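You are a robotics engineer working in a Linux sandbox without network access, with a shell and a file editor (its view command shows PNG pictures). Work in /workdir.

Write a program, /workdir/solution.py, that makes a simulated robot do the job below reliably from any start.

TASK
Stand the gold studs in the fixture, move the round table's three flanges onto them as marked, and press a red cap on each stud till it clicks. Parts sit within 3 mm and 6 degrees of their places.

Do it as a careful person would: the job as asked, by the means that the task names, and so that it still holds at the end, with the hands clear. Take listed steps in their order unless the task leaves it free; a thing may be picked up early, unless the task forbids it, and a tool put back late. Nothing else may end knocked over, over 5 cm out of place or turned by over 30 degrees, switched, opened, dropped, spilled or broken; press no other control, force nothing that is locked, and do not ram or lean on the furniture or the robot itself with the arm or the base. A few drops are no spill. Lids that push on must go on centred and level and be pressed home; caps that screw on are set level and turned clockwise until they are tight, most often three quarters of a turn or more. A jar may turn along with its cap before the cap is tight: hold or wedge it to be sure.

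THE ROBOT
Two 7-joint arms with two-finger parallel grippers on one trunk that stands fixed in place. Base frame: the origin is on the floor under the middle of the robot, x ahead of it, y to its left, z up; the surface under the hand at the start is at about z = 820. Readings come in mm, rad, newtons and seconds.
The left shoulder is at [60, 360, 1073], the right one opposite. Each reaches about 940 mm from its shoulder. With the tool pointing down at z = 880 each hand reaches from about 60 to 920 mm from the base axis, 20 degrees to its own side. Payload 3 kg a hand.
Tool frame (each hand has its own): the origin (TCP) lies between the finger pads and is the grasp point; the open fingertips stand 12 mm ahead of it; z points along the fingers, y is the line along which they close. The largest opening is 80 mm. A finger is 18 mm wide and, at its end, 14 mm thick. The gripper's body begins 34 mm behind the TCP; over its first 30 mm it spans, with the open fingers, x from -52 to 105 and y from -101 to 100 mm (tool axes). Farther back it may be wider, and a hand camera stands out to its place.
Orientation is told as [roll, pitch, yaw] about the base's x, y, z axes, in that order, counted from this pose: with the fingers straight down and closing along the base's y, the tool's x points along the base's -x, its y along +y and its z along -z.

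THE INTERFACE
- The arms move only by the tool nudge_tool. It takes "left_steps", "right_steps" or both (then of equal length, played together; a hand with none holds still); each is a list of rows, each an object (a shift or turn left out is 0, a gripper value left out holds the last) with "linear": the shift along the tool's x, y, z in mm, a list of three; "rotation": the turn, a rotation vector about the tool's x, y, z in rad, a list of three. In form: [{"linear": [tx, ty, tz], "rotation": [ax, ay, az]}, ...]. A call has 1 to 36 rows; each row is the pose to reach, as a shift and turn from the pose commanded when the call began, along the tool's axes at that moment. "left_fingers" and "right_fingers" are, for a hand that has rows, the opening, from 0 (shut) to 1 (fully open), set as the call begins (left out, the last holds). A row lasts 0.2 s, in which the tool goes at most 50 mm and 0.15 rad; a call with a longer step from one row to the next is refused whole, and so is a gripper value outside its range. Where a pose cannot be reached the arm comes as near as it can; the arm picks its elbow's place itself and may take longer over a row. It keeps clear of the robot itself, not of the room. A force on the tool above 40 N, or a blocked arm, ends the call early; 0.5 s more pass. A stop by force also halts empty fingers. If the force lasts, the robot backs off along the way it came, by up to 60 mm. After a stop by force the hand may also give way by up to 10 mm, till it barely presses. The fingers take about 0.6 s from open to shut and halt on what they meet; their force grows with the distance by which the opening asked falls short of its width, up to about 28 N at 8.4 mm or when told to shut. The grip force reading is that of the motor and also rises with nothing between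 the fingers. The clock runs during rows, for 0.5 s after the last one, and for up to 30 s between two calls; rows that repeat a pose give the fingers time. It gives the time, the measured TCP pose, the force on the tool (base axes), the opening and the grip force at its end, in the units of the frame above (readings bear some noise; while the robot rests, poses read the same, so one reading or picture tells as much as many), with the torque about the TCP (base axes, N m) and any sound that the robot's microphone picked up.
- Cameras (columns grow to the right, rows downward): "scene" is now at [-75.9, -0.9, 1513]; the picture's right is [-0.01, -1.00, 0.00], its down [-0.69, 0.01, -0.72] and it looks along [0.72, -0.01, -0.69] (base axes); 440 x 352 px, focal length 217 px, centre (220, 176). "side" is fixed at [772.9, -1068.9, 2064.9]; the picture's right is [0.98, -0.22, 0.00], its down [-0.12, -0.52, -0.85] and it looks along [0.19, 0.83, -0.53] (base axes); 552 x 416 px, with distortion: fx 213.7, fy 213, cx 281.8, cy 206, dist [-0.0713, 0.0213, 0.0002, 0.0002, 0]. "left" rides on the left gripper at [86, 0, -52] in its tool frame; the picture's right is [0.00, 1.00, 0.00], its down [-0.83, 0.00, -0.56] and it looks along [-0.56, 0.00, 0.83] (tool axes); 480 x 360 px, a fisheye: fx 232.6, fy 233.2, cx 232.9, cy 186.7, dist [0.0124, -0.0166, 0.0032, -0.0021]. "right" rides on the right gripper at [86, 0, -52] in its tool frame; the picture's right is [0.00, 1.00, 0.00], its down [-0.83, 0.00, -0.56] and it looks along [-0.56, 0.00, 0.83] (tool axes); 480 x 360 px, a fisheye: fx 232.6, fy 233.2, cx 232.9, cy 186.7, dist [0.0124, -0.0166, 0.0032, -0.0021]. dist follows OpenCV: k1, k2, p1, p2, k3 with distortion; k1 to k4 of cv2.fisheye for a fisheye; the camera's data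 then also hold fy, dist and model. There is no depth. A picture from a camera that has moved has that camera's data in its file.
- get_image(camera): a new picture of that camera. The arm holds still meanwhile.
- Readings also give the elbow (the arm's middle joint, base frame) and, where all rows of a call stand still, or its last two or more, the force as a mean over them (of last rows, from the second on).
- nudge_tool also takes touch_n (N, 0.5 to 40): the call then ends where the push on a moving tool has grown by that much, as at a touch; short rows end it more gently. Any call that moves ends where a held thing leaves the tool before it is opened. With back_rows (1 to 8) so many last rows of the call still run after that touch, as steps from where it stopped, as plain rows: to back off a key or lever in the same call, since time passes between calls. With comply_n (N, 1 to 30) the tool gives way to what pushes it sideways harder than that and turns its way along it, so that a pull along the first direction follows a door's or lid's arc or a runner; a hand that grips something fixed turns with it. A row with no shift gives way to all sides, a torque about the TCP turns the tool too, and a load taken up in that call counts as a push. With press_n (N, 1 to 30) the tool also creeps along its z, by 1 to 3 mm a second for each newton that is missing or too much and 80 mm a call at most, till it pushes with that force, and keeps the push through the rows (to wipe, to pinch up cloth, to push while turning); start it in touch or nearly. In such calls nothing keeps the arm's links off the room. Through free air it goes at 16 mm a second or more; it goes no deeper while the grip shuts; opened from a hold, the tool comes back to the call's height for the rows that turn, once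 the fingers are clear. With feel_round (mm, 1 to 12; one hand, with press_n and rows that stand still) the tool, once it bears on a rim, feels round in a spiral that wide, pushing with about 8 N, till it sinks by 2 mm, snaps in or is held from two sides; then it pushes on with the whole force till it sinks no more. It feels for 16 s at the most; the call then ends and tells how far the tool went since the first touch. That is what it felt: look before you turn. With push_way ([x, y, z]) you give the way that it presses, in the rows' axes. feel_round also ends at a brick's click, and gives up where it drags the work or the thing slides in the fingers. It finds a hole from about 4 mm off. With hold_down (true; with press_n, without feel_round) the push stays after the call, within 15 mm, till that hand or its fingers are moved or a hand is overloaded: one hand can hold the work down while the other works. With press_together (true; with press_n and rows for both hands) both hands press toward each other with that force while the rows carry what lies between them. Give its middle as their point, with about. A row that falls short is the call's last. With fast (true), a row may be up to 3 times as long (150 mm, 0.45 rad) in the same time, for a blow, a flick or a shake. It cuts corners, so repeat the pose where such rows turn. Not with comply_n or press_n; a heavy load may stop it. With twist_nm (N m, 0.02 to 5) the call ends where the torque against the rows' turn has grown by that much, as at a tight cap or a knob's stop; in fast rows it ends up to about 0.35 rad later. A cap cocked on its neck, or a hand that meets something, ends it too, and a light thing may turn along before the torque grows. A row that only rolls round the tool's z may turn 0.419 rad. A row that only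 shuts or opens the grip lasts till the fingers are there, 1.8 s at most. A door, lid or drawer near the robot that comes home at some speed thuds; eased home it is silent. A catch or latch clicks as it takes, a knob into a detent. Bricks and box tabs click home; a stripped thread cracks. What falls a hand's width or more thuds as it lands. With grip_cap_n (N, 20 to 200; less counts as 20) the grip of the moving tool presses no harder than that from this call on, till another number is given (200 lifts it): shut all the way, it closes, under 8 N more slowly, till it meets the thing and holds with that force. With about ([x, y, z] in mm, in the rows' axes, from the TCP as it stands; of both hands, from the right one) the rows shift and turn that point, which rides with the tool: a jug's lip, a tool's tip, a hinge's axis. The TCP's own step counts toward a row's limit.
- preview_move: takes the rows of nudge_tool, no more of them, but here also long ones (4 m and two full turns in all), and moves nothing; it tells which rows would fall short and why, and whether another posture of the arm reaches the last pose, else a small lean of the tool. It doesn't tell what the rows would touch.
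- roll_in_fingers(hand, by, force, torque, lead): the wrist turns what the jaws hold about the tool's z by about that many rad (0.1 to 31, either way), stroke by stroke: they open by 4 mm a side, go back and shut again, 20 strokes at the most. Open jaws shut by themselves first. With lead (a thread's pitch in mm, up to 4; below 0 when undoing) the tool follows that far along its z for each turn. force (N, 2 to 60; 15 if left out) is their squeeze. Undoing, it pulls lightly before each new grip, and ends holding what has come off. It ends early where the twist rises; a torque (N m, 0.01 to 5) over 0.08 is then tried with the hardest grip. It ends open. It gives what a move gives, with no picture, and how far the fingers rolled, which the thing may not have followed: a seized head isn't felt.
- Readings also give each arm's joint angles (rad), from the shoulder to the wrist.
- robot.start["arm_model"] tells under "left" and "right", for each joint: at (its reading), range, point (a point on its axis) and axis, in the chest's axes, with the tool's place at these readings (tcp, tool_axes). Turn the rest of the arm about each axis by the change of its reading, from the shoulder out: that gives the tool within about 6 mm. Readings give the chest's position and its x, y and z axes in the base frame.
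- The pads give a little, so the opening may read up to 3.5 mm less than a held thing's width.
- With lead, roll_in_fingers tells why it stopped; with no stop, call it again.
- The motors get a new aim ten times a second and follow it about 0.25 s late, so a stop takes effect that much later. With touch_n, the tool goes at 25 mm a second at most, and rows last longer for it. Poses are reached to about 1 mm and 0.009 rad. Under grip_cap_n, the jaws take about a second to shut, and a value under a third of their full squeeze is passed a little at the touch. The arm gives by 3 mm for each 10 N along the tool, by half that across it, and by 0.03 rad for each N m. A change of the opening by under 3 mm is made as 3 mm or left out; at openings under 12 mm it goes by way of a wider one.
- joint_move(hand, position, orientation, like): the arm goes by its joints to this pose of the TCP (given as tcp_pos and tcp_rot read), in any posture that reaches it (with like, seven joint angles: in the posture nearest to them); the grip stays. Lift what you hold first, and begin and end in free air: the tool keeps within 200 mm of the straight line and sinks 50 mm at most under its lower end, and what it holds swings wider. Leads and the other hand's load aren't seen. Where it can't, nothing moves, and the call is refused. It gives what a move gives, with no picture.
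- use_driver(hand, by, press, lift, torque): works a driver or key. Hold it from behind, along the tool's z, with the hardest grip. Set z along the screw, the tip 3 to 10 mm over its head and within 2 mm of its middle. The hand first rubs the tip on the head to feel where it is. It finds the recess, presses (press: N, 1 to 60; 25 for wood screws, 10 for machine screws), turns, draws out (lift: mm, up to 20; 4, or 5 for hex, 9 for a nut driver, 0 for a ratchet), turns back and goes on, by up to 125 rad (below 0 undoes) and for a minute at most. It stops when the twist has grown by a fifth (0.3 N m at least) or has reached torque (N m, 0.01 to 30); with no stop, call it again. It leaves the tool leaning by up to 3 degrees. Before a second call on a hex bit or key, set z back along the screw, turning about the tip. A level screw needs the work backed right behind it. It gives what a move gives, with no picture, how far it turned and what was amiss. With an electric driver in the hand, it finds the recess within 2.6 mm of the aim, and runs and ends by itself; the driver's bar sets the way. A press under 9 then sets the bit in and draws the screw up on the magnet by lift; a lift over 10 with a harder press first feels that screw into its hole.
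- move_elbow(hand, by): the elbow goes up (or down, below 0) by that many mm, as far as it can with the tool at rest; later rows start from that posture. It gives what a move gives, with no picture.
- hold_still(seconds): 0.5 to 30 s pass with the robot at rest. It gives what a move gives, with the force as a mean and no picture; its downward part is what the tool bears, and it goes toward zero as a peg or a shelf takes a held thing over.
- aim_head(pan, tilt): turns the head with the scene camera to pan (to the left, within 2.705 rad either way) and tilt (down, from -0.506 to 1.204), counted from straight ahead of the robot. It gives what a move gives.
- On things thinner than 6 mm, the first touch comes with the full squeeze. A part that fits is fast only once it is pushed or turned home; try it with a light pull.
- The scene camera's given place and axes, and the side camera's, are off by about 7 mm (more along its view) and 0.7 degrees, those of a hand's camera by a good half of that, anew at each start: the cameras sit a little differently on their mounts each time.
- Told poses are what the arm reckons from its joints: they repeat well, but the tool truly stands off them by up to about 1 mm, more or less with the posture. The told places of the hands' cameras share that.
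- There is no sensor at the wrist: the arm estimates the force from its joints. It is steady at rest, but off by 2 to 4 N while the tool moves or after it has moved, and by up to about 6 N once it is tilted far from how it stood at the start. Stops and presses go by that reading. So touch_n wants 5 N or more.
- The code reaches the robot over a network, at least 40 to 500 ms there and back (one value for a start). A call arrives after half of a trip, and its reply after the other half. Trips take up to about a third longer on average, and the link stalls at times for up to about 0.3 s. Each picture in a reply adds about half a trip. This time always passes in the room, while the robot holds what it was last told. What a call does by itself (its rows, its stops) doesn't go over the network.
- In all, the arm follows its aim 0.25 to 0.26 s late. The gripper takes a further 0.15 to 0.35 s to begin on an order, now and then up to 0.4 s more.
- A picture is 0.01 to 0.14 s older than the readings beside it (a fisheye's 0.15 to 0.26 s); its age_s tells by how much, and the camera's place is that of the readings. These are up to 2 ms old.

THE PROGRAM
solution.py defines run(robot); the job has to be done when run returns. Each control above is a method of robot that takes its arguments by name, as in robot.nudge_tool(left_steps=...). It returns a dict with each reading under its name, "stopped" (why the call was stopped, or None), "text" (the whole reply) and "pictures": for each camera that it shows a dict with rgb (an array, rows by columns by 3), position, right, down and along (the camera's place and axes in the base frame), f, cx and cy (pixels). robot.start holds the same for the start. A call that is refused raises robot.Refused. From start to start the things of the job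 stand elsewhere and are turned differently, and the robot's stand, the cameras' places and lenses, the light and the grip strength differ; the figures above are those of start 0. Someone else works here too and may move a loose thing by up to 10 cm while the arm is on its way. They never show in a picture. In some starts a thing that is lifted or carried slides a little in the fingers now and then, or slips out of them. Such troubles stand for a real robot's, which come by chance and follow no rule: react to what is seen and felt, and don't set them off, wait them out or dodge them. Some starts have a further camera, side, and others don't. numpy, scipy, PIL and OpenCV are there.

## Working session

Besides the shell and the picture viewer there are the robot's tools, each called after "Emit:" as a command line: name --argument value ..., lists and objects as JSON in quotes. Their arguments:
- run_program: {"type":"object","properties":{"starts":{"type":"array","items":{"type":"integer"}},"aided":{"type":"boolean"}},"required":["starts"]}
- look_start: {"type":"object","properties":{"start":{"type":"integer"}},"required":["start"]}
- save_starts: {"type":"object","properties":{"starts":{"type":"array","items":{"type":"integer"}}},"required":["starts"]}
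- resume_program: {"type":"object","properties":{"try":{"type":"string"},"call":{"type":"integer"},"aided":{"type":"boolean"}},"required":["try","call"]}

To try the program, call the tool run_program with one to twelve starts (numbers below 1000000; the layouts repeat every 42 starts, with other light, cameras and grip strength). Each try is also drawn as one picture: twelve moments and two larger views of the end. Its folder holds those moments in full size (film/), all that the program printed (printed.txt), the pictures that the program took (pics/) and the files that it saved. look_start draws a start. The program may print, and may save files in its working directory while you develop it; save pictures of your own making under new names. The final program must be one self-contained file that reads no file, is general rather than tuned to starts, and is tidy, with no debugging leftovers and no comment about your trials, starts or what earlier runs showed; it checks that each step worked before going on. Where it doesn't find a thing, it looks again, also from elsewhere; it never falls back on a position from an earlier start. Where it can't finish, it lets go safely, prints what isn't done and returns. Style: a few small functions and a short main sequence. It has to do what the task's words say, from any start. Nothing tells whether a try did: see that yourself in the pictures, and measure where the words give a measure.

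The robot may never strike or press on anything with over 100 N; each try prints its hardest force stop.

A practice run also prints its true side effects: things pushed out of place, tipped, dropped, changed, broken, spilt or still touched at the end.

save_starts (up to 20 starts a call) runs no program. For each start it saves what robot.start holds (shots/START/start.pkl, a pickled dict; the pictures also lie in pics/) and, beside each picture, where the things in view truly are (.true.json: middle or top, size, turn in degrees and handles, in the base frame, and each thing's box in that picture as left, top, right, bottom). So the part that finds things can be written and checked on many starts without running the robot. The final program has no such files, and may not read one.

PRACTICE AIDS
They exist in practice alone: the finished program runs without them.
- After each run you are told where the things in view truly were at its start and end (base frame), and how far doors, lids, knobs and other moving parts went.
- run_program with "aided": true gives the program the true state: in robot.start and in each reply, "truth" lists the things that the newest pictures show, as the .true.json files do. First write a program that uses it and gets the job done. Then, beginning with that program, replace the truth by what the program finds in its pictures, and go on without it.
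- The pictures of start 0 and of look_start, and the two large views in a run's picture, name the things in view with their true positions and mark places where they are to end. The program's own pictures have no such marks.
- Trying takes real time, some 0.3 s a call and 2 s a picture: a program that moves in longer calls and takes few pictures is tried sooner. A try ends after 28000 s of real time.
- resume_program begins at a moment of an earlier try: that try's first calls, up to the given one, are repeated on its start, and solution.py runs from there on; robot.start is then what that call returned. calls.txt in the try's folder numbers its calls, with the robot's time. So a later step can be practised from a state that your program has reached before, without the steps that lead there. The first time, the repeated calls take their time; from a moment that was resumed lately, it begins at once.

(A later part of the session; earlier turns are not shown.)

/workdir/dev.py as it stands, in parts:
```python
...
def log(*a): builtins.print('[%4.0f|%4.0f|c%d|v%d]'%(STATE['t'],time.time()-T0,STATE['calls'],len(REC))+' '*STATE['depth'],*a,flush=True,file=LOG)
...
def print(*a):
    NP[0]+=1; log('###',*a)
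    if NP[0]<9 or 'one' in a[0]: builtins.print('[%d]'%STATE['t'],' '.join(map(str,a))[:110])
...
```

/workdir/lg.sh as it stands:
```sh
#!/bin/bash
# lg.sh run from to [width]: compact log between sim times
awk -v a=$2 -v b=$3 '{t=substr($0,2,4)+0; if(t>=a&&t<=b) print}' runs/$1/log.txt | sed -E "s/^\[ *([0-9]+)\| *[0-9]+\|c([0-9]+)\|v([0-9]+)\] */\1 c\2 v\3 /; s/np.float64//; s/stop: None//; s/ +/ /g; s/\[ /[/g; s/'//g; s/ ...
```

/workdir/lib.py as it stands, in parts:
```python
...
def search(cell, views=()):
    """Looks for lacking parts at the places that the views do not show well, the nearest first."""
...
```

```bash
cd /workdir; grep -n -B6 -A3 -E "stop: .*(40|force)" runs/041_start444/log.txt | grep -v "^--" | cut -c1-230 | head -40; cat t_fs.py
```

```text
9-[ 172| 415|c95|v22]  nudge r {'right_fingers': np.float64(0.31)} @ [-281.1 -618.7  933.9] F [ 0.4  2.3 -1.5] w 25.4 stop: None  
10-[ 175| 418|c98|v23]  confirm stud[-280.1 -618.5  838.5    0.     0. ] sup 1.00 0.92 err [0.5 0.5 0.5] tyaw 25.0 tilt 0
11-[ 175| 418|c98|v23]  grasp  right stud[-280.1 -618.5  838.5    0.     0. ] [ 485.5 -393.5  847.5   -0.     0.     0. ] 10.0 
12-[ 180| 420|c99|v23]   nudge r {'touch_n': 7} @ [-280.6 -618.7  847.4] F [ 0.9 -0.1 -0.8] w 25.4 stop: None  
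13-[ 181| 421|c100|v23]   nudge r {'right_fingers': 0.0} @ [-280.7 -618.8  847.3] F [0.3 0.9 0.7] w 8.9 stop: None  
14-[ 183| 422|c101|v23]  set_aside  right 
15:[ 192| 430|c104|v23]   nudge r {'touch_n': 6} @ [-430.5 -258.4  847.4] F [-0.1  1.4 -1.3] w 8.9 stop: stopped in row 13 (right hand): the force on the tool changed by as mu  
16-[ 195| 432|c105|v23]   nudge r {'right_fingers': 0.3} @ [-430.5 -258.5  847.4] F [ 1.4 -0.7 -2.8] w 24.0 stop: None  
17-[ 198| 435|c108|v24]   confirm stud[-429.8 -258.8  838.5    0.     0. ] sup 1.00 0.94 err [ 1.4 -0.1  0.5] tyaw 25.0 tilt 0
18-[ 198| 436|c108|v24] tidy  cap[-227.8 -584.1  827.    32.6  -90. ] 2.4 
60-[ 339| 618|c183|v33]  nudge r {'right_fingers': np.float64(0.31)} @ [-204.3 -538.3  934.8] F [ 0.  -1.4 -1. ] w 24.0 stop: None  
61-[ 342| 622|c186|v34]  confirm stud[-203.8 -538.   838.5    0.     0. ] sup 1.00 0.84 err [ 0.8 -0.   0.5] tyaw -3.0 tilt 0
62-[ 342| 622|c186|v34]  grasp  right stud[-203.8 -538.   838.5    0.     0. ] [ 561.8 -313.   847.5  150.     0.     0. ] 10.0 
63-[ 346| 626|c187|v34]   nudge r {'touch_n': 7} @ [-204.3 -537.6  847.7] F [ 1.6 -0.2 -2.1] w 24.0 stop: None  
64-[ 347| 628|c188|v34]   nudge r {'right_fingers': 0.0} @ [-204.5 -537.5  847.7] F [ 1.7 -0.1 -2.2] w 8.9 stop: None  
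65-[ 349| 631|c189|v34]  set_aside  right 
66:[ 360| 649|c193|v34]   nudge r {'touch_n': 6} @ [-385.4 -258.   848.1] F [-1.9 -0.4 -0.6] w 8.9 stop: stopped in row 13 (right hand): the force on the tool changed by as mu  
67-[ 361| 650|c194|v34]   nudge r {'right_fingers': 0.3} @ [-385.4 -258.1  848.1] F [-2.1 -0.4 -0.8] w 24.0 stop: None  
68-[ 364| 655|c197|v35]   confirm stud[-385.1 -257.6  838.5  150.     0. ] sup 1.00 0.93 err [0.1 0.2 0.5] tyaw -3.0 tilt 0
69-[ 364| 655|c197|v35] tidy  stud[-213.  -486.6  844.5    0.     0. ] 2.4 
70-[ 370| 661|c200|v35]  nudge r {'right_fingers': np.float64(0.31)} @ [-213.2 -485.7  942.3] F [ 1.6  0.4 -1. ] w 24.0 stop: None  
71-[ 373| 665|c203|v36]  confirm stud[-212.8 -486.3  844.5    0.     0. ] sup 1.00 0.79 err [0.7 0.7 1.5] tyaw -90.0 tilt 0
72-[ 373| 665|c203|v36]  grasp  right stud[-212.8 -486.3  844.5    0.     0. ] [ 552.7 -261.3  853.5  150.     0.     0. ] 10.0 
73-[ 377| 668|c204|v36]   nudge r {'touch_n': 7} @ [-213.4 -486.7  854.1] F [ 0.5 -1.  -1.7] w 24.0 stop: None  
74-[ 378| 670|c205|v36]   nudge r {'right_fingers': 0.0} @ [-213.4 -486.7  854.3] F [ 0.4 -1.1 -0.8] w 8.9 stop: None  
75-[ 380| 673|c206|v36]  set_aside  right 
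76:[ 389| 687|c209|v36]   nudge r {'touch_n': 6} @ [-384.4 -214.   849.3] F [-0.8  1.  -1.4] w 8.9 stop: stopped in row 12 (right hand): the force on the tool changed by as mu  
77-[ 391| 689|c210|v36]   nudge r {'right_fingers': 0.3} @ [-384.5 -213.9  849.4] F [-1.   1.1 -1.8] w 24.0 stop: None  
78-[ 394| 694|c213|v37]   confirm stud[-384.7 -213.3  838.5  149.9    0. ] sup 1.00 0.93 err [0.5 0.5 0.5] tyaw -90.0 tilt 0
79-[ 394| 694|c213|v37] tidy  cap[-119.2 -511.6  827.   111.   -90. ] 2.4 
229-[ 871|1376|c470|v70]  nudge r {'right_fingers': np.float64(0.61)} @ [ -96.9 -190.8  924.8] F [ 0.   0.8 -3. ] w 48.9 stop: None  
230-[ 874|1382|c473|v71]  confirm stud[ -90.3 -179.4  827.2  270.2  -97. ] sup 0.58 0.92 err [0.8 0.8 0.2] tyaw 148.0 tilt 97
231-[ 874|1382|c473|v71]  grasp  right stud[ -90.3 -179.4  827.2  270.2  -97. ] [673.3  43.2 838.3  60.2 -12.    0. ] 34.0 
232-[ 878|1386|c474|v71]   nudge r {'touch_n': 7} @ [ -92.6 -182.6  838.2] F [-0.3  1.3 -1.8] w 48.9 stop: None  
233-[ 879|1387|c475|v71]   nudge r {'right_fingers': 0.0} @ [ -92.7 -182.5  838.2] F [-0.2  1.2 -1.7] w 8.4 stop: None  
234-[ 881|1390|c476|v71]  set_aside  right 
235:[ 892|1407|c480|v71]   nudge r {'touch_n': 6} @ [-382.   -15.4  839.4] F [1.1 1.2 0. ] w 8.4 stop: stopped in row 13 (right hand): the force on the tool changed by as mu  
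236-[ 894|1408|c481|v71]   nudge r {'right_fingers': 0.29} @ [-382.1  -15.4  839.3] F [ 0.7  1.2 -0.8] w 23.2 stop: None  
237-[ 897|1414|c484|v72]   confirm stud[-387.2  -15.4  827.2  360.7  -97. ] sup 1.00 0.89 err [-0.3  0.4  0.2] tyaw -123.0 tilt 97
238-[ 897|1414|c484|v72] tidy  stud[-387.2  -15.4  827.2  360.7  -97. ] 2.4 
import glob,re,sys,numpy as np
from collections import defaultdict
num=lambda s:np.array([float(x) for x in re.findall(r'-?\d+\.?\d*',s)])
for f in sorted(glob.glob(f'runs/{sys.argv[1]}_start*/log.txt')):
    L=open(f).read().split('\n'); out=[]
    for i,l in enumerate(L):
        m=re.search(r'grasp +(left|right) (brass|copper|blue)\[(.*?)\] \[(.*?)\] ([\d.]+)',l)
        if not m: continue
        p,g=num(m[3]),num(m[4]); res=''; z=None
        for l2 in L[i+1:i+16]:
            if 'grasp' in l2: break
            mm=re.search(r"touch_n': 7\} @ \[(.*?)\] F \[(.*?)\]",l2)
            if mm and z is None: z=num(mm[1])[2]; F=num(mm[2])[2]
            mm=re.search(r"\{\} @ \[(.*?)\].*left the tool",l2)
            if mm: res='@%d,%d'%tuple(num(mm[1])[:2])
            if '###' in l2: res=' '+('MISS' if 'missed' in l2 else 'SLIP' if 'slipped' in l2 else '?')+res; break
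            if 'confirm' in l2 or 'press_home' in l2: break
        td=12.5*np.cos(np.radians(g[4]))+9*abs(np.sin(np.radians(g[4])))
        if p[2]>880 or res: out.append('%s p%d %.1f F%d%s'%(m[2][:2],g[4],z-td-(888 if p[2]>880 else 820),F,res))
    print(f[14:17],'; '.join(out))
```

```bash
cd /workdir && ./lg.sh 041_start446 1095 1530 190 | grep -v -E "review|look_round|preview" | head -90
```

```text
1116 c591 v82 tidy brass[-0.6 -128. 892. 1. 0. ] 2.4 
1125 c594 v82 nudge l {f: (0.4)} @ [-4.8 -101.5 990.6] F [0.2 2.3 -0.1] w 31.9 
1127 c597 v83 confirm brass[-0.3 -129.1 892. 0.5 0. ] sup 0.86 0.90 err [-0.3 0.1 1. ] tyaw 0.0 tilt 0
1127 c597 v83 grasp left brass[-0.3 -129.1 892. 0.5 0. ] [861.1 224.2 903.6 -172. 17. 0. ] 17.0 
1131 c598 v83 nudge l {touch_n: 7} @ [-3.1 -102.2 903.6] F [0.3 1. -1.1] w 31.9 
1133 c599 v83 nudge l {f: 0.0} @ [-3.1 -101.9 904.2] F [0.6 1. -0.2] w 15.6 
1134 c600 v83 nudge l {} @ [-4.6 -100.5 934.7] F [1.5 0.5 -1.1] w 0.0 stop: stopped in row 4 (left hand): the held thing left the tool; the comman 
1134 c600 v83 SHORT left at [860.3 225.8 934.7 -171.9 16.8 0. ] goal [860.6 225.5 946.2 -172. 16.8 0. ] rows 4 from [861.5 224.7 914.7 -172. 16.9 0. ] joints [-0.35, 1.09, 0.92, 1.15, -1.04,
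1136 c601 v83 ### Setback: a brass has slipped out
1136 c601 v83 recover 
1157 c613 v85 inspect 
1189 c637 v91 tidy brass[-2.8 -131.7 894. 167.8 0. ] 2.4 
1196 c640 v91 nudge l {f: (0.4)} @ [2.9 -105.4 993.8] F [1.2 1.4 -0.4] w 31.9 
1198 c643 v92 confirm brass[-2.2 -132.4 894. 168.5 0. ] sup 1.00 0.80 err [0.7 -0.2 0. ] tyaw -12.0 tilt 0
1198 c643 v92 grasp left brass[-2.2 -132.4 894. 168.5 0. ] [868.2 220.6 906.1 -12.2 -24. 0. ] 17.0 
1203 c644 v92 nudge l {touch_n: 7} @ [3. -105.6 905.7] F [1.3 1.8 -1.6] w 31.9 
1204 c645 v92 nudge l {f: 0.0} @ [3.2 -106.1 907.4] F [1.9 -0.1 2. ] w 14.1 
1205 c646 v92 nudge l {} @ [3.2 -105. 929.2] F [1.5 1.4 -0.7] w 0.0 stop: stopped in row 3 (left hand): the held thing left the tool; the comman 
1205 c646 v92 SHORT left at [868.1 221.3 929.2 -12.4 -24. 0. ] goal [867.9 221.5 948.3 -12. -24.1 0. ] rows 4 from [868. 220.5 917.6 -12.3 -24.1 0. ] joints [-2.45, -1.02, 2.36, 1.26, 0.92, 
1207 c647 v92 ### Setback: a brass has slipped out
1207 c647 v92 recover 
1219 c657 v94 inspect 
1250 c681 v100 tidy blue[-127.9 0.4 891.5 90.5 0. ] 2.4 
1256 c684 v100 nudge l {f: (0.4)} @ [-100.6 0.8 988.6] F [0.9 -0.7 -1.2] w 31.9 
1259 c687 v101 confirm blue[-127.9 -0.7 891.5 90.2 0. ] sup 0.90 0.84 err [-0.2 0.3 0.5] tyaw -90.0 tilt 0
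1259 c687 v101 grasp left blue[-127.9 -0.7 891.5 90.2 0. ] [764.1 325.5 901.7 -89.5 0. 0. ] 17.0 
1263 c688 v101 nudge l {touch_n: 7} @ [-100.6 -0.5 901.8] F [1.3 -0.3 0.2] w 31.9 
1265 c689 v101 nudge l {f: 0.0} @ [-100.6 -0.4 901.9] F [0.6 -0.2 0.3] w 16.7 
1266 c690 v101 set_aside left 
1275 c693 v101 nudge l {touch_n: 6} @ [-357.2 291. 834.2] F [1.3 -0.1 1.2] w 16.7 
1277 c694 v101 nudge l {f: 0.4} @ [-357.3 291.2 834.2] F [1. 0.2 1.3] w 31.7 
1280 c697 v102 confirm blue[-384.6 290.6 823. 89.4 0. ] sup 0.89 0.88 err [-0.4 0.1 0. ] tyaw -91.0 tilt 0
1280 c697 v102 lay_flange blue[-384.6 290.6 823. 89.4 0. ] 
1284 c700 v102 nudge l {f: (0.4)} @ [-411.9 290.7 921. ] F [1.5 0.3 -1. ] w 31.7 
1286 c703 v103 confirm blue[-384.2 290.6 823. 88.9 0. ] sup 0.90 0.87 err [-0. 0.1 0. ] tyaw -91.0 tilt 0
1286 c703 v103 grasp left blue[-384.2 290.6 823. 88.9 0. ] [452.7 616.6 833.8 -90.6 0. 0. ] 17.0 
1290 c704 v103 nudge l {touch_n: 7} @ [-411.3 291. 833.8] F [0.4 0.1 -0.6] w 31.7 
1292 c705 v103 nudge l {f: 0.0} @ [-411.3 291. 833.9] F [0.7 0.3 -0.3] w 16.7 
1295 c708 v104 examine blue[-384.2 289.7 865. 88.9 -0. ] grip [-0.8 27.5 10.8 179.5 0.1 0. ] err [-0. -0.7 0. ] tyaw -91.0 tilt 1
1303 c711 v104 nudge l {touch_n: 6} @ [-266.9 -99.7 857.2] F [0.2 1.5 -1.6] w 16.7 
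1305 c712 v104 nudge l {f: 0.4} @ [-266.9 -99.7 857.3] F [0.5 1.4 -0.9] w 31.7 
1306 c713 v104 press_home blue[-240. -100. 839. 90. 0.2] 
1311 c716 v104 nudge l {f: 0.42} @ [-240. -100.6 892.1] F [0.5 0.2 0.8] w 34.8 
1315 c717 v104 nudge l {touch_n: 6} @ [-239.1 -99.7 855. ] F [0.8 0.7 -0.5] w 34.8 stop: stopped in row 14 (left hand): the force on the tool changed by as muc 
1317 c718 v104 nudge l {press_n: 10} @ [-239.1 -99.7 855. ] F [0.7 0.6 10.5] w 34.8 
1319 c719 v104 SHORT left at [624. 225.6 887. 0. 0.3 0. ] goal [624.9 225.2 892.1 -0. 0.3 0. ] rows 4 from [625.6 225.9 864.3 0. -0.1 0. ] joints [-1.78, -0.9, 1.9, 2.03, 1.02, 1.05, -0.4] t
1319 c719 v104 tidy brass[0.1 -125.6 891.5 -0.8 0. ] 2.4 
1324 c722 v104 nudge l {f: (0.4)} @ [-0.1 -153.3 990.6] F [0.1 1.4 -2.4] w 31.7 
1327 c725 v105 confirm brass[-0.1 -125.9 891.5 -1.3 0. ] sup 1.00 0.83 err [-0.2 0.3 0.5] tyaw -1.0 tilt 0
1327 c725 v105 grasp left brass[-0.1 -125.9 891.5 -1.3 0. ] [864.2 173. 904.3 -0.8 -24. 0. ] 17.0 
1330 c726 v105 nudge l {touch_n: 7} @ [-0.4 -153.6 904.5] F [1.2 0.5 0.1] w 31.7 
1332 c727 v105 nudge l {f: 0.0} @ [-0.5 -154.2 905.9] F [2. -0.3 1.7] w 14.6 
1334 c728 v105 nudge l {} @ [-0.8 -152.5 934.4] F [1. 1.4 -2.4] w 0.0 stop: stopped in row 4 (left hand): the held thing left the tool; the comman 
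1334 c728 v105 SHORT left at [864.2 173.8 934.4 -0.6 -23.9 0. ] goal [864.7 173.7 946.1 -1.2 -23.8 0. ] rows 4 from [864.5 172.5 916. -0.8 -24.3 0. ] joints [-2.26, -1.21, 2.05, 1.19, 1.12, 
1334 c729 v105 ### Setback: a brass has slipped out
1334 c729 v105 recover 
1346 c739 v107 inspect 
1378 c763 v113 tidy brass[-1.5 -125.9 891.6 2. 0. ] 2.4 
1387 c766 v113 nudge l {f: (0.4)} @ [-1. -152.8 992.1] F [-0.2 0.4 -1.9] w 31.9 
1390 c769 v114 confirm brass[-1.8 -125.9 891.6 3.8 0. ] sup 0.84 0.91 err [0.1 0.4 0.6] tyaw 2.0 tilt 0
1390 c769 v114 grasp left brass[-1.8 -125.9 891.6 3.8 0. ] [864.9 173.2 904.3 -178. 22. 0. ] 17.0 
1394 c770 v114 nudge l {touch_n: 7} @ [-0.5 -153.3 904.7] F [2.5 0.7 -0.3] w 31.9 
1396 c771 v114 nudge l {f: 0.0} @ [-0.2 -153.6 905.1] F [2.2 1. 1.1] w 14.8 
1397 c772 v114 nudge l {} @ [-0.2 -152.6 935.8] F [1.3 0.6 -0.6] w 0.0 stop: stopped in row 4 (left hand): the held thing left the tool; the comman 
1397 c772 v114 SHORT left at [864.8 173.7 935.8 -177.9 22. 0. ] goal [864.7 173.7 945.9 -178. 22.2 0. ] rows 4 from [864.8 172.9 915.3 -178. 22. 0. ] joints [-2.44, -1.02, 2.41, 1.18, 0.68, 
1398 c773 v114 ### Setback: a brass has slipped out
1398 c773 v114 recover 
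1417 c785 v116 inspect 
1449 c809 v122 tidy brass[0.7 -125.5 891.7 -0.8 0. ] 2.4 
1456 c812 v122 nudge l {f: (0.4)} @ [-2.9 -98.4 992. ] F [0.7 0.9 -1.6] w 31.9 
1459 c815 v123 confirm brass[1.1 -126.1 891.7 -0.8 0. ] sup 1.00 0.80 err [1. -0.8 0.7] tyaw -1.0 tilt 0
1459 c815 v123 grasp left brass[1.1 -126.1 891.7 -0.8 0. ] [863. 227.3 904.5 6.2 -24. 0. ] 17.0 
1463 c816 v123 nudge l {touch_n: 7} @ [-1.8 -98.4 903.9] F [0.4 0.7 0.2] w 31.9 
1465 c817 v123 nudge l {f: 0.0} @ [-1.9 -98.8 905.3] F [-0.2 0.4 1.4] w 15.6 
1466 c818 v123 nudge l {} @ [-2.2 -98.7 938.4] F [1.5 0.5 -1.3] w 0.0 stop: stopped in row 4 (left hand): the held thing left the tool; the comman 
1466 c818 v123 SHORT left at [862.7 227.6 938.4 6.5 -24.3 0. ] goal [863.1 227.3 946.8 6.1 -24.1 0. ] rows 4 from [863. 227.4 915.7 6.3 -23.9 0. ] joints [-2.25, -1.24, 1.94, 1.27, 1.22, 0.9
1467 c819 v123 ### Setback: a brass has slipped out
1467 c819 v123 recover 
1478 c829 v125 inspect 
1512 c853 v131 tidy brass[-9. -127.4 893.1 172.8 0. ] 2.4 
1519 c856 v131 nudge l {f: (0.4)} @ [6.2 -106.3 992.8] F [1.5 0.6 -2.1] w 31.9 
1522 c859 v132 confirm brass[-8.1 -128.3 893.1 174. 0. ] sup 1.00 0.66 err [0.8 -1.1 0.1] tyaw -7.0 tilt 3
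1522 c859 v132 grasp left brass[-8.1 -128.3 893.1 174. 0. ] [872.1 220.6 905.1 -35.2 -24. 0. ] 17.0 
1526 c860 v132 nudge l {touch_n: 7} @ [7.7 -105.7 904.4] F [1.4 1.8 0.5] w 31.9 
1527 c861 v132 nudge l {f: 0.0} @ [8. -105.5 906. ] F [1.7 1.4 2.8] w 15.8 
1529 c862 v132 set_aside left 
```

```bash
cd /workdir && cat > t_fs2.py <<'E'
import glob,re,sys,numpy as np
num=lambda s:np.array([float(x) for x in re.findall(r'-?\d+\.?\d*',s)])
R=[]
for f in sorted(sum([glob.glob(f'runs/{a}_start*/log.txt') for a in sys.argv[1:]],[])):
    L=open(f).read().split('\n')
    for i,l in enumerate(L):
        m=re.search(r'grasp +(left|right) (brass|copper|blue)\[(.*?)\] \[(.*?)\] ([\d.]+)',l)
        if not m: continue
        p,g=num(m[3]),num(m[4]); res='ok'; z=w=z2=None; aside=False
        for l2 in L[i+1:i+16]:
            if 'grasp' in l2: break
            mm=re.search(r"touch_n': 7\} @ \[(.*?)\]",l2)
            if mm and z is None: z=num(mm[1])[2]
            mm=re.search(r"fingers': 0.0\} @ \[(.*?)\].* w ([\d.]+)",l2)
            if mm and w is None: w=float(mm[2]); z2=num(mm[1])[2]
            if 'set_aside' in l2 or 'examine' in l2: aside=True
            if '###' in l2: res='miss' if 'missed' in l2 else ('later' if aside else 'lift') if 'slipped' in l2 else 'other'; break
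            if 'confirm' in l2 or 'press_home' in l2: break
        if w is None: continue
        td=12.5*np.cos(np.radians(g[4]))+9*abs(np.sin(np.radians(g[4])))
        R.append(dict(run=f[5:17],disc=p[2]>880,pitch=abs(g[4]),depth=p[2]+3-(z-td),rise=z2-z,w=w,W=float(m[5]),res=res,rel=(g[3]-p[3]+90)%180-90,lean=len(p)>5))
def tab(name,rs): print('%-34s n=%3d '%(name,len(rs)),*['%s %2d'%(k,sum(r['res']==k for r in rs)) for k in('ok','lift','later','miss')])
D=[r for r in R if r['disc'] and not r['lean']]
tab('bench',[r for r in R if not r['disc'] and not r['lean']]); tab('leaning',[r for r in R if r['lean']])
for a,b in((0,1),(1,13),(13,20),(20,26),(26,35),(35,60)): tab('disc pitch %d-%d'%(a,b),[r for r in D if a<=r['pitch']<b])
P=[r for r in D if r['pitch']>13]
for a,b in((0,4),(4,4.6),(4.6,5.2),(5.2,5.8),(5.8,12)): tab('pitched depth %.1f-%.1f'%(a,b),[r for r in P if a<=r['depth']<b])
for a,b in((0,10),(10,30),(30,45),(45,91)): tab('pitched slant %d-%d'%(a,b),[r for r in P if a<=abs(r['rel'])<b])
for a,b in((-9,.3),(.3,.8),(.8,1.3),(1.3,9)): tab('pitched rise %.1f-%.1f'%(a,b),[r for r in P if a<=r['rise']<b])
for a,b in((-20,-2),(-2,-1),(-1,9)): tab('pitched w-W %.1f-%.1f'%(a,b),[r for r in P if a<=r['w']-r['W']<b])
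E
python t_fs2.py 034 035 037 038 041; grep -h -E "stop: .*(above|40 N|too)" runs/041_start444/log.txt runs/038_start306/log.txt | cut -c1-220; grep -h -o -E "stop: [a-z].{60}" runs/041_start444/log.txt | sed 's/row [0-9]*//' | sort | uniq -c
```

```text
bench                              n=180  ok 166 lift  3 later 10 miss  0
leaning                            n=  3  ok  0 lift  1 later  0 miss  2
disc pitch 0-1                     n= 64  ok 60 lift  0 later  4 miss  0
disc pitch 1-13                    n= 56  ok 43 lift  8 later  2 miss  3
disc pitch 13-20                   n=  6  ok  3 lift  2 later  1 miss  0
disc pitch 20-26                   n= 25  ok 12 lift 12 later  1 miss  0
disc pitch 26-35                   n= 14  ok  7 lift  5 later  0 miss  2
disc pitch 35-60                   n= 47  ok 29 lift  9 later  3 miss  6
pitched depth 0.0-4.0              n=  2  ok  1 lift  1 later  0 miss  0
pitched depth 4.0-4.6              n=  7  ok  6 lift  0 later  1 miss  0
pitched depth 4.6-5.2              n= 26  ok  7 lift 11 later  2 miss  6
pitched depth 5.2-5.8              n= 22  ok 17 lift  4 later  0 miss  1
pitched depth 5.8-12.0             n= 35  ok 20 lift 12 later  2 miss  1
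pitched slant 0-10                 n= 37  ok  6 lift 24 later  0 miss  7
pitched slant 10-30                n= 40  ok 35 lift  1 later  4 miss  0
pitched slant 30-45                n= 12  ok  7 lift  3 later  1 miss  1
pitched slant 45-91                n=  3  ok  3 lift  0 later  0 miss  0
pitched rise -9.0-0.3              n= 34  ok 24 lift  8 later  2 miss  0
pitched rise 0.3-0.8               n= 20  ok 13 lift  6 later  1 miss  0
pitched rise 0.8-1.3               n= 10  ok  7 lift  1 later  2 miss  0
pitched rise 1.3-9.0               n= 28  ok  7 lift 13 later  0 miss  8
pitched w-W -20.0--2.0             n= 56  ok 25 lift 20 later  3 miss  8
pitched w-W -2.0--1.0              n= 27  ok 18 lift  8 later  1 miss  0
pitched w-W -1.0-9.0               n=  9  ok  8 lift  0 later  1 miss  0
[ 192| 430|c104|v23]   nudge r {'touch_n': 6} @ [-430.5 -258.4  847.4] F [-0.1  1.4 -1.3] w 8.9 stop: stopped in row 13 (right hand): the force on the tool changed by as mu  
[ 360| 649|c193|v34]   nudge r {'touch_n': 6} @ [-385.4 -258.   848.1] F [-1.9 -0.4 -0.6] w 8.9 stop: stopped in row 13 (right hand): the force on the tool changed by as mu  
[ 389| 687|c209|v36]   nudge r {'touch_n': 6} @ [-384.4 -214.   849.3] F [-0.8  1.  -1.4] w 8.9 stop: stopped in row 12 (right hand): the force on the tool changed by as mu  
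[ 892|1407|c480|v71]   nudge r {'touch_n': 6} @ [-382.   -15.4  839.4] F [1.1 1.2 0. ] w 8.4 stop: stopped in row 13 (right hand): the force on the tool changed by as mu  
[ 919|1444|c496|v73]   nudge r {'touch_n': 6} @ [-339.1  -38.1  834.2] F [-0.1 -0.2 -1.2] w 8.4 stop: stopped in row 12 (right hand): the force on the tool changed by as mu  
[1010|1573|c540|v79]     nudge r {'touch_n': 6} @ [-300.9 -435.6  845.1] F [-1.5  1.2 -3.1] w 8.9 stop: stopped in row 13 (right hand): the force on the tool changed by as mu  
[1083|1696|c577|v82]   nudge r {'touch_n': 6} @ [-299.7 -103.2  844.4] F [-1.3  0.6  1.1] w 8.9 stop: stopped in row 13 (right hand): the force on the tool changed by as mu  
[1125|1759|c602|v86]   nudge r {'touch_n': 6} @ [-422.6 -297.5  855.5] F [ 1.1  1.  -1.9] w 8.6 stop: stopped in row 12 (right hand): the force on the tool changed by as mu  
[1206|1862|c644|v91]  nudge l {'touch_n': 6} @ [-239.9  196.3  860.6] F [-0.9 -0.8  1.1] w 8.9 stop: stopped in row 9 (left hand): the force on the tool changed by as much  
[1237|1902|c661|v93]  nudge l {'touch_n': 6} @ [-239.7  103.8  860.4] F [-1.7 -0.8  1.5] w 8.9 stop: stopped in row 9 (left hand): the force on the tool changed by as much  
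[1268|1941|c678|v95]  nudge l {'touch_n': 6} @ [-239.2   70.8  859.6] F [-0.8 -1.3  2.1] w 8.9 stop: stopped in row 10 (left hand): the force on the tool changed by as muc  
[1296|1978|c694|v97]  nudge l {'touch_n': 6} @ [-239.5  -21.4  859.6] F [-0.1 -0.9  2.2] w 8.9 stop: stopped in row 9 (left hand): the force on the tool changed by as much  
[1326|2018|c711|v99]  nudge l {'touch_n': 6} @ [-239.7  -53.5  859.6] F [-1.7 -0.7  0.7] w 8.9 stop: stopped in row 9 (left hand): the force on the tool changed by as much  
[1352|2051|c727|v101]  nudge l {'touch_n': 6} @ [-240.1 -147.   860. ] F [-2.1 -0.8 -1.1] w 8.9 stop: stopped in row 9 (left hand): the force on the tool changed by as much  
[1461|2195|c792|v112]  nudge l {'touch_n': 6} @ [-239.9  150.5  854.4] F [-0.3 -0.1 -0.6] w 34.8 stop: stopped in row 14 (left hand): the force on the tool changed by as muc  
[1538|2296|c832|v116]  nudge l {'touch_n': 6} @ [-240.    25.1  854.4] F [-1.8  0.9  0.7] w 34.8 stop: stopped in row 14 (left hand): the force on the tool passed its limit   
[1609|2391|c871|v120]  nudge l {'touch_n': 6} @ [-239.8 -100.9  854.5] F [-1.7  1.2  0.2] w 34.8 stop: stopped in row 14 (left hand): the force on the tool changed by as muc  
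[1770|2641|c961|v130]  nudge l {'touch_n': 6} @ [-240.5  -20.4  869.4] F [-0.6 -1.4  1. ] w 13.5 stop: stopped in row 12 (left hand): the force on the tool changed by as muc  
[1799|2695|c977|v131]  nudge l {'touch_n': 6} @ [-240.1  -54.2  868.6] F [-1.2 -2.2 -1.8] w 13.2 stop: stopped in row 13 (left hand): the force on the tool changed by as muc  
[ 332| 598|c178|v29]   nudge r {'touch_n': 6} @ [-385.2 -253.2  854.4] F [ 0.7  0.6 -0.5] w 8.7 stop: stopped in row 12 (right hand): the force on the tool changed by as mu  
[ 394| 642|c213|v34]   nudge r {'touch_n': 6} @ [-381.  -103.7  847.7] F [-0.5  2.3  0.7] w 12.9 stop: stopped in row 11 (right hand): the force on the tool changed by as mu  
[ 395| 643|c214|v34]   nudge r {'touch_n': 6} @ [-380.7 -103.6  847.2] F [-0.6  1.8  0.2] w 12.9 stop: stopped in row 3 (right hand): the force on the tool changed by as muc  
[ 962|1045|c515|v69]  nudge l {'touch_n': 6} @ [-240.   195.5  859. ] F [ 1.3 -1.3  2.9] w 9.0 stop: stopped in row 9 (left hand): the force on the tool changed by as much  
[ 995|1066|c534|v71]  nudge l {'touch_n': 6} @ [-240.1  103.8  860.2] F [0.8 0.4 2. ] w 9.0 stop: stopped in row 9 (left hand): the force on the tool changed by as much  
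[1025|1087|c551|v73]  nudge l {'touch_n': 6} @ [-239.7   70.8  859.9] F [ 1.7 -0.4  2.9] w 9.0 stop: stopped in row 9 (left hand): the force on the tool changed by as much  
[1054|1105|c568|v75]  nudge l {'touch_n': 6} @ [-239.2  -20.7  860.3] F [1.1 0.1 2.1] w 9.0 stop: stopped in row 9 (left hand): the force on the tool changed by as much  
[1081|1122|c584|v77]  nudge l {'touch_n': 6} @ [-239.7  -54.7  859.6] F [0.5 0.5 2.8] w 9.0 stop: stopped in row 9 (left hand): the force on the tool changed by as much  
[1106|1138|c600|v79]  nudge l {'touch_n': 6} @ [-240.2 -146.4  860.2] F [ 0.9 -1.4  1.2] w 9.0 stop: stopped in row 9 (left hand): the force on the tool changed by as much  
[1216|1212|c667|v90]  nudge l {'touch_n': 6} @ [-240.6   24.4  854.3] F [0.  0.9 3.9] w 34.7 stop: stopped in row 14 (left hand): the force on the tool changed by as muc  
[1293|1260|c707|v94]  nudge l {'touch_n': 6} @ [-240.3  150.4  854.2] F [-1.4  0.3  2.4] w 34.7 stop: stopped in row 14 (left hand): the force on the tool passed its limit   
[1362|1305|c746|v98]  nudge l {'touch_n': 6} @ [-239.8 -100.3  854.3] F [ 0.9 -0.7  2.8] w 34.7 stop: stopped in row 14 (left hand): the force on the tool changed by as muc  
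[1461|1385|c802|v106]  nudge l {'touch_n': 6} @ [-239.6  105.6  869.4] F [ 0.  -1.6  2.4] w 13.2 stop: stopped in row 13 (left hand): the force on the tool changed by as muc  
[1525|1436|c836|v108]  nudge l {'touch_n': 6} @ [-240.5  -21.9  869.7] F [ 0.7 -0.9  2.9] w 13.2 stop: stopped in row 13 (left hand): the force on the tool changed by as muc  
[1556|1457|c853|v109]  nudge l {'touch_n': 6} @ [-240.1  -54.7  870.8] F [-0.4 -1.5  3. ] w 13.4 stop: stopped in row 13 (left hand): the force on the tool changed by as muc  
      5 stop: stopped in  (left hand): the force on the tool changed 
      5 stop: stopped in  (left hand): the force on the tool changed b
      1 stop: stopped in  (left hand): the force on the tool passed i
      8 stop: stopped in  (right hand): the force on the tool changed
```

```bash
cd /workdir && cat >> t_fs2.py <<'E'
print()
Q=[r for r in D if r['pitch']>3]
for a,b in((0,3),(3,10),(10,17),(17,24),(24,31),(31,38),(38,52),(52,91)):
    for lo,hi in((3,13),(13,60)):
        rs=[r for r in Q if a<=abs(r['rel'])<b and lo<=r['pitch']<hi]
        print('slant %2d-%2d pitch %2d-%2d:'%(a,b,lo,hi),' '.join('%s%s'%(r['run'][9:12],{'ok':'+','lift':'L','later':'+','miss':'M'}.get(r['res'],'?')) for r in rs))
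print()
for a,b in((0,10),(10,31),(31,52)):
    rs=[r for r in Q if a<=abs(r['rel'])<b]
    print(a,b,' | '.join('p%d d%.1f w%.1f %s'%(r['pitch'],r['depth'],r['w'],r['res'][:2]) for r in sorted(rs,key=lambda r:(r['pitch'],r['depth']))))
E
python t_fs2.py 034 035 036 037 038 041 | tail -22 | cut -c1-1800
```

```text
pitched w-W -1.0-9.0               n= 14  ok 11 lift  1 later  2 miss  0

slant  0- 3 pitch  3-13: 180+ 184+ 184+ 189+ 192+ 208+ 208+ 174+ 187+ 187+ 191+ 210+ 211+ 215+ 246+ 273+ 273+ 274+ 292+ 292+ 305+ 313+ 313+ 322+ 323+ 326+ 331+ 424+ 426+ 436+ 443+ 444+
slant  0- 3 pitch 13-60: 183L 183+ 194L 215L 220+ 237L 265+ 273L 273L 305L 308M 323L 323L 327L 327L 327L 327L 446L 446L 446L
slant  3-10 pitch  3-13: 185L 192+ 170L 188+ 245+ 260+ 306+ 308+ 326+ 333+ 436+ 444+
slant  3-10 pitch 13-60: 189L 172+ 191L 191M 191M 191M 191M 191M 191M 194+ 191L 215L 215L 215L 308L 326L 331L 331L 331+ 435+ 443L 443L 446L 446L
slant 10-17 pitch  3-13: 170L 170L 170M 170+ 323+ 328+ 328M
slant 10-17 pitch 13-60: 171+ 177+ 177+ 186+ 191L 191+ 191+ 191+ 215+ 293+ 308+ 327+ 327+ 331+ 424+ 443+
slant 17-24 pitch  3-13: 170M 170L 176+ 187+ 255+ 313+ 440+
slant 17-24 pitch 13-60: 206+ 209+ 172+ 194+ 187+ 220+ 237+ 259+ 331+ 332+ 424+ 429+ 438+ 443+
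slant 24-31 pitch  3-13: 170L 429+
slant 24-31 pitch 13-60: 189+ 199+ 199+ 206+ 209+ 188+ 191+ 170+ 170+ 246+ 259+ 265+ 293+ 328+ 332+ 422+ 429+ 438+ 440+ 446+
slant 31-38 pitch  3-13: 185+ 170L 322+
slant 31-38 pitch 13-60: 198+ 186+ 305+ 422+ 435+ 446+
slant 38-52 pitch  3-13: 
slant 38-52 pitch 13-60: 183+ 198+ 186+ 186+ 246L 282+ 282+ 435L 435M 438L 438L
slant 52-91 pitch  3-13: 326L
slant 52-91 pitch 13-60: 

0 10 p6 d3.1 w16.8 ok | p6 d3.2 w16.8 ok | p6 d3.7 w17.2 ok | p6 d3.7 w16.6 ok | p6 d3.9 w16.5 ok | p6 d4.2 w16.9 ok | p6 d4.6 w17.1 ok | p6 d4.8 w16.6 ok | p6 d4.8 w17.1 ok | p6 d5.0 w16.5 ok | p6 d5.2 w17.2 ok | p6 d5.4 w16.7 ok | p6 d5.4 w16.7 ok | p6 d5.4 w17.3 ok | p6 d5.6 w16.8 ok | p6 d5.6 w16.6 ok | p6 d5.6 w16.8 ok | p6 d5.8 w16.8 ok | p6 d5.9 w16.5 ok | p6 d6.1 w16.8 ok | p6 d6.3 w16.9 ok | p6 d6.5 w16.9 ok | p6 d6.6 w17.0 ok | p6 d6.9 w17.0 ok | p6 d7.8 w16.8 ok | p6 d8.0 w17.2 ok | p12 d3.4 w14.3 li | p12 d3.6 w14.7 ok | p12 d3.7 w15.3 la | p12 d4.3 w15.5 li | p12 d4.5 w15.8 ok | p12 d4.5 w17.0 ok | p12 d4.8 w16.7 ok | p12 d4.9 w17.5 ok | p12 d5.1 w17.2 ok | p12 d5.5 w16.6 ok | p12 d5.5 w16.7 ok | p12 d5.6 w17.0 ok | p12 d5.6 w17.0 ok | p12 d5.6 w16.6 ok | p12 d6.1 w16.8 ok | p12 d6.3 w16.6 ok | p12 d7.9 w16.8 ok | p12 d8.7 w16.9 ok | p17 d5.8 w16.8 ok | p17 d6.0 w15.6 li | p17 d6.3 w17.1 ok | p17 d6.3 w15.2 li | p22 d4.8 w14.8 li | p22 d4.9 w14.8 li | p24 d4.0 w14.9 li | p24 d5.1 w14.6 li | p24 d5.4 w14.6 li | p24 d5.4 w15.5 li | p24 d5.6 w15.0 li | p24 d5.7 w15.1 li | p24 d5.7 w14.0 li | p24 d5.9 w15.6 li | p24 d6.2 w15.2 li | p24 d6.4 w14.1 li | p24 d6.5 w17.3 ok | p24 d6.6 w14.3 li | p24 d6.6 w14.7 li | p24 d6.9 w15.0 li | p24 d7.2 w17.0 ok | p24 d7.4 w16.2 li | p30 d4.7 w15.1 li | p30 d5.6 w15.2 li | p33 d4.6 w14.8 ok | p33 d4.8 w0.0 mi | p33 d4.8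 w13.8 li | p33 d5.8 w15.9 ok | p33 d6.3 w14.9 li | p38 d4.7 w14.6 li | p38 d4.8 w14.6 li | p38 d4.9 w0.0 mi | p38 d5.0 w13.5 li | p38 d5.1 w0.0 mi | p38 d5.1 w0.0 mi | p38 d5.1 w0.0 mi | p38 d5.1 w14.4 li | p38 d5.6 w13.3 li | p38 d5.7 w0.0 mi | p38 d6.3 w0.0 mi | p38 d6.3 w16.0 la | p38 d8.2 w15.4 li | p45 d8.1 w15.0 li | p53 d4.9 w14.4 li
10 31 p6 d4.8 w15.6 ok | p6 d6.7 w15.7 ok | p12 d3.0 w0.0 mi | p12 d3.0 w14.8 ok | p12 d3.4 w0.0 mi | p12 d3.5 w14.8 li | p12 d3.8 w14.8 li | p12 d3.9 w14.7 la | p12 d4.0 w15.1 li | p12 d4.3 w0.0 mi | p12 d4.8 w16.2 ok | p12 d5.0 w14.8 li | p12 d5.4 w16.6 ok | p12 d5.5 w16.0 ok | p12 d5.5 w16.0 ok | p12 d5.6 w16.2 ok | p17 d4.0 w16.6 ok | p17 d5.1 w14.8 la | p17 d6.4 w16.0 ok | p22 d4.3 w14.4 ok | p22 d4.4 w15.5 ok | p22 d7.0 w15.4 ok | p24 d4.1 w14.8 ok | p24 d4.8 w15.4 ok | p24 d5.9 w16.1 ok | p24 d5.9 w16.6 la | p24 d6.1 w14.7 ok | p24 d6.2 w15.3 ok | p24 d6.3 w14.9 ok | p24 d6.6 w15.1 ok | p24 d6.8 w15.8 ok | p24 d8.0 w15.8 ok | p30 d4.9 w14.8 ok | p30 d5.6 w15.2 ok | p30 d7.3 w15.0 la | p30 d7.8 w16.0 ok | p33 d4.2 w14.5 ok | p33 d4.6 w14.6 ok | p33 d5.2 w14.6 ok | p38 d5.1 w14.8 ok | p38 d5.9 w14.8 li | p38 d7.4 w15.4 ok | p45 d4.1 w14.8 ok | p45 d4.1 w14.9 la | p45 d4.5 w14.6 ok | p45 d4.8 w15.5 ok | p45 d4.9 w14.8 ok | p45 d5.3 w14.9 ok | p45 d5.4 w15.0 ok | p45 d5.5 w14.8 ok | p45 d6.0 w15.1 la | p45 d6.4 w16.7 ok | p45 d6.6 w15.1 ok | p45 d7.1 w15.1 ok | p45 d8.3 w15.4 ok | p53 d4.7 w15.1 ok | p53 d5.2 w15.6 ok | p53 d5.3 w14.8 ok | p53 d5.4 w15.1 ok | p53 d5.4 w14.8 ok | p53 d5.5 w15.0 ok | p53 d5.6 w15.5 ok | p53 d5.7 w16.2 ok | p53 d6.2 w15.1 ok | p53 d6.4 w15.2 ok | p53 d8.1 w16.1 ok
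31 52 p6 d5.9 w17.9 ok | p12 d2.6 w14.6 ok | p12 d4.9 w16.2 li | p24 d5.6 w15.0 ok | p33 d5.2 w0.0 mi | p33 d6.7 w14.4 li | p45 d4.7 w15.4 la | p45 d4.9 w16.8 li | p45 d5.9 w15.4 ok | p45 d5.9 w16.8 li | p45 d6.0 w15.4 ok | p45 d6.5 w14.8 ok | p45 d6.5 w15.0 ok | p45 d6.7 w15.4 li | p45 d7.0 w15.6 ok | p45 d7.6 w16.2 la | p53 d5.2 w14.0 ok | p53 d5.2 w15.6 ok | p53 d5.6 w15.6 ok | p53 d5.8 w14.9 ok
```

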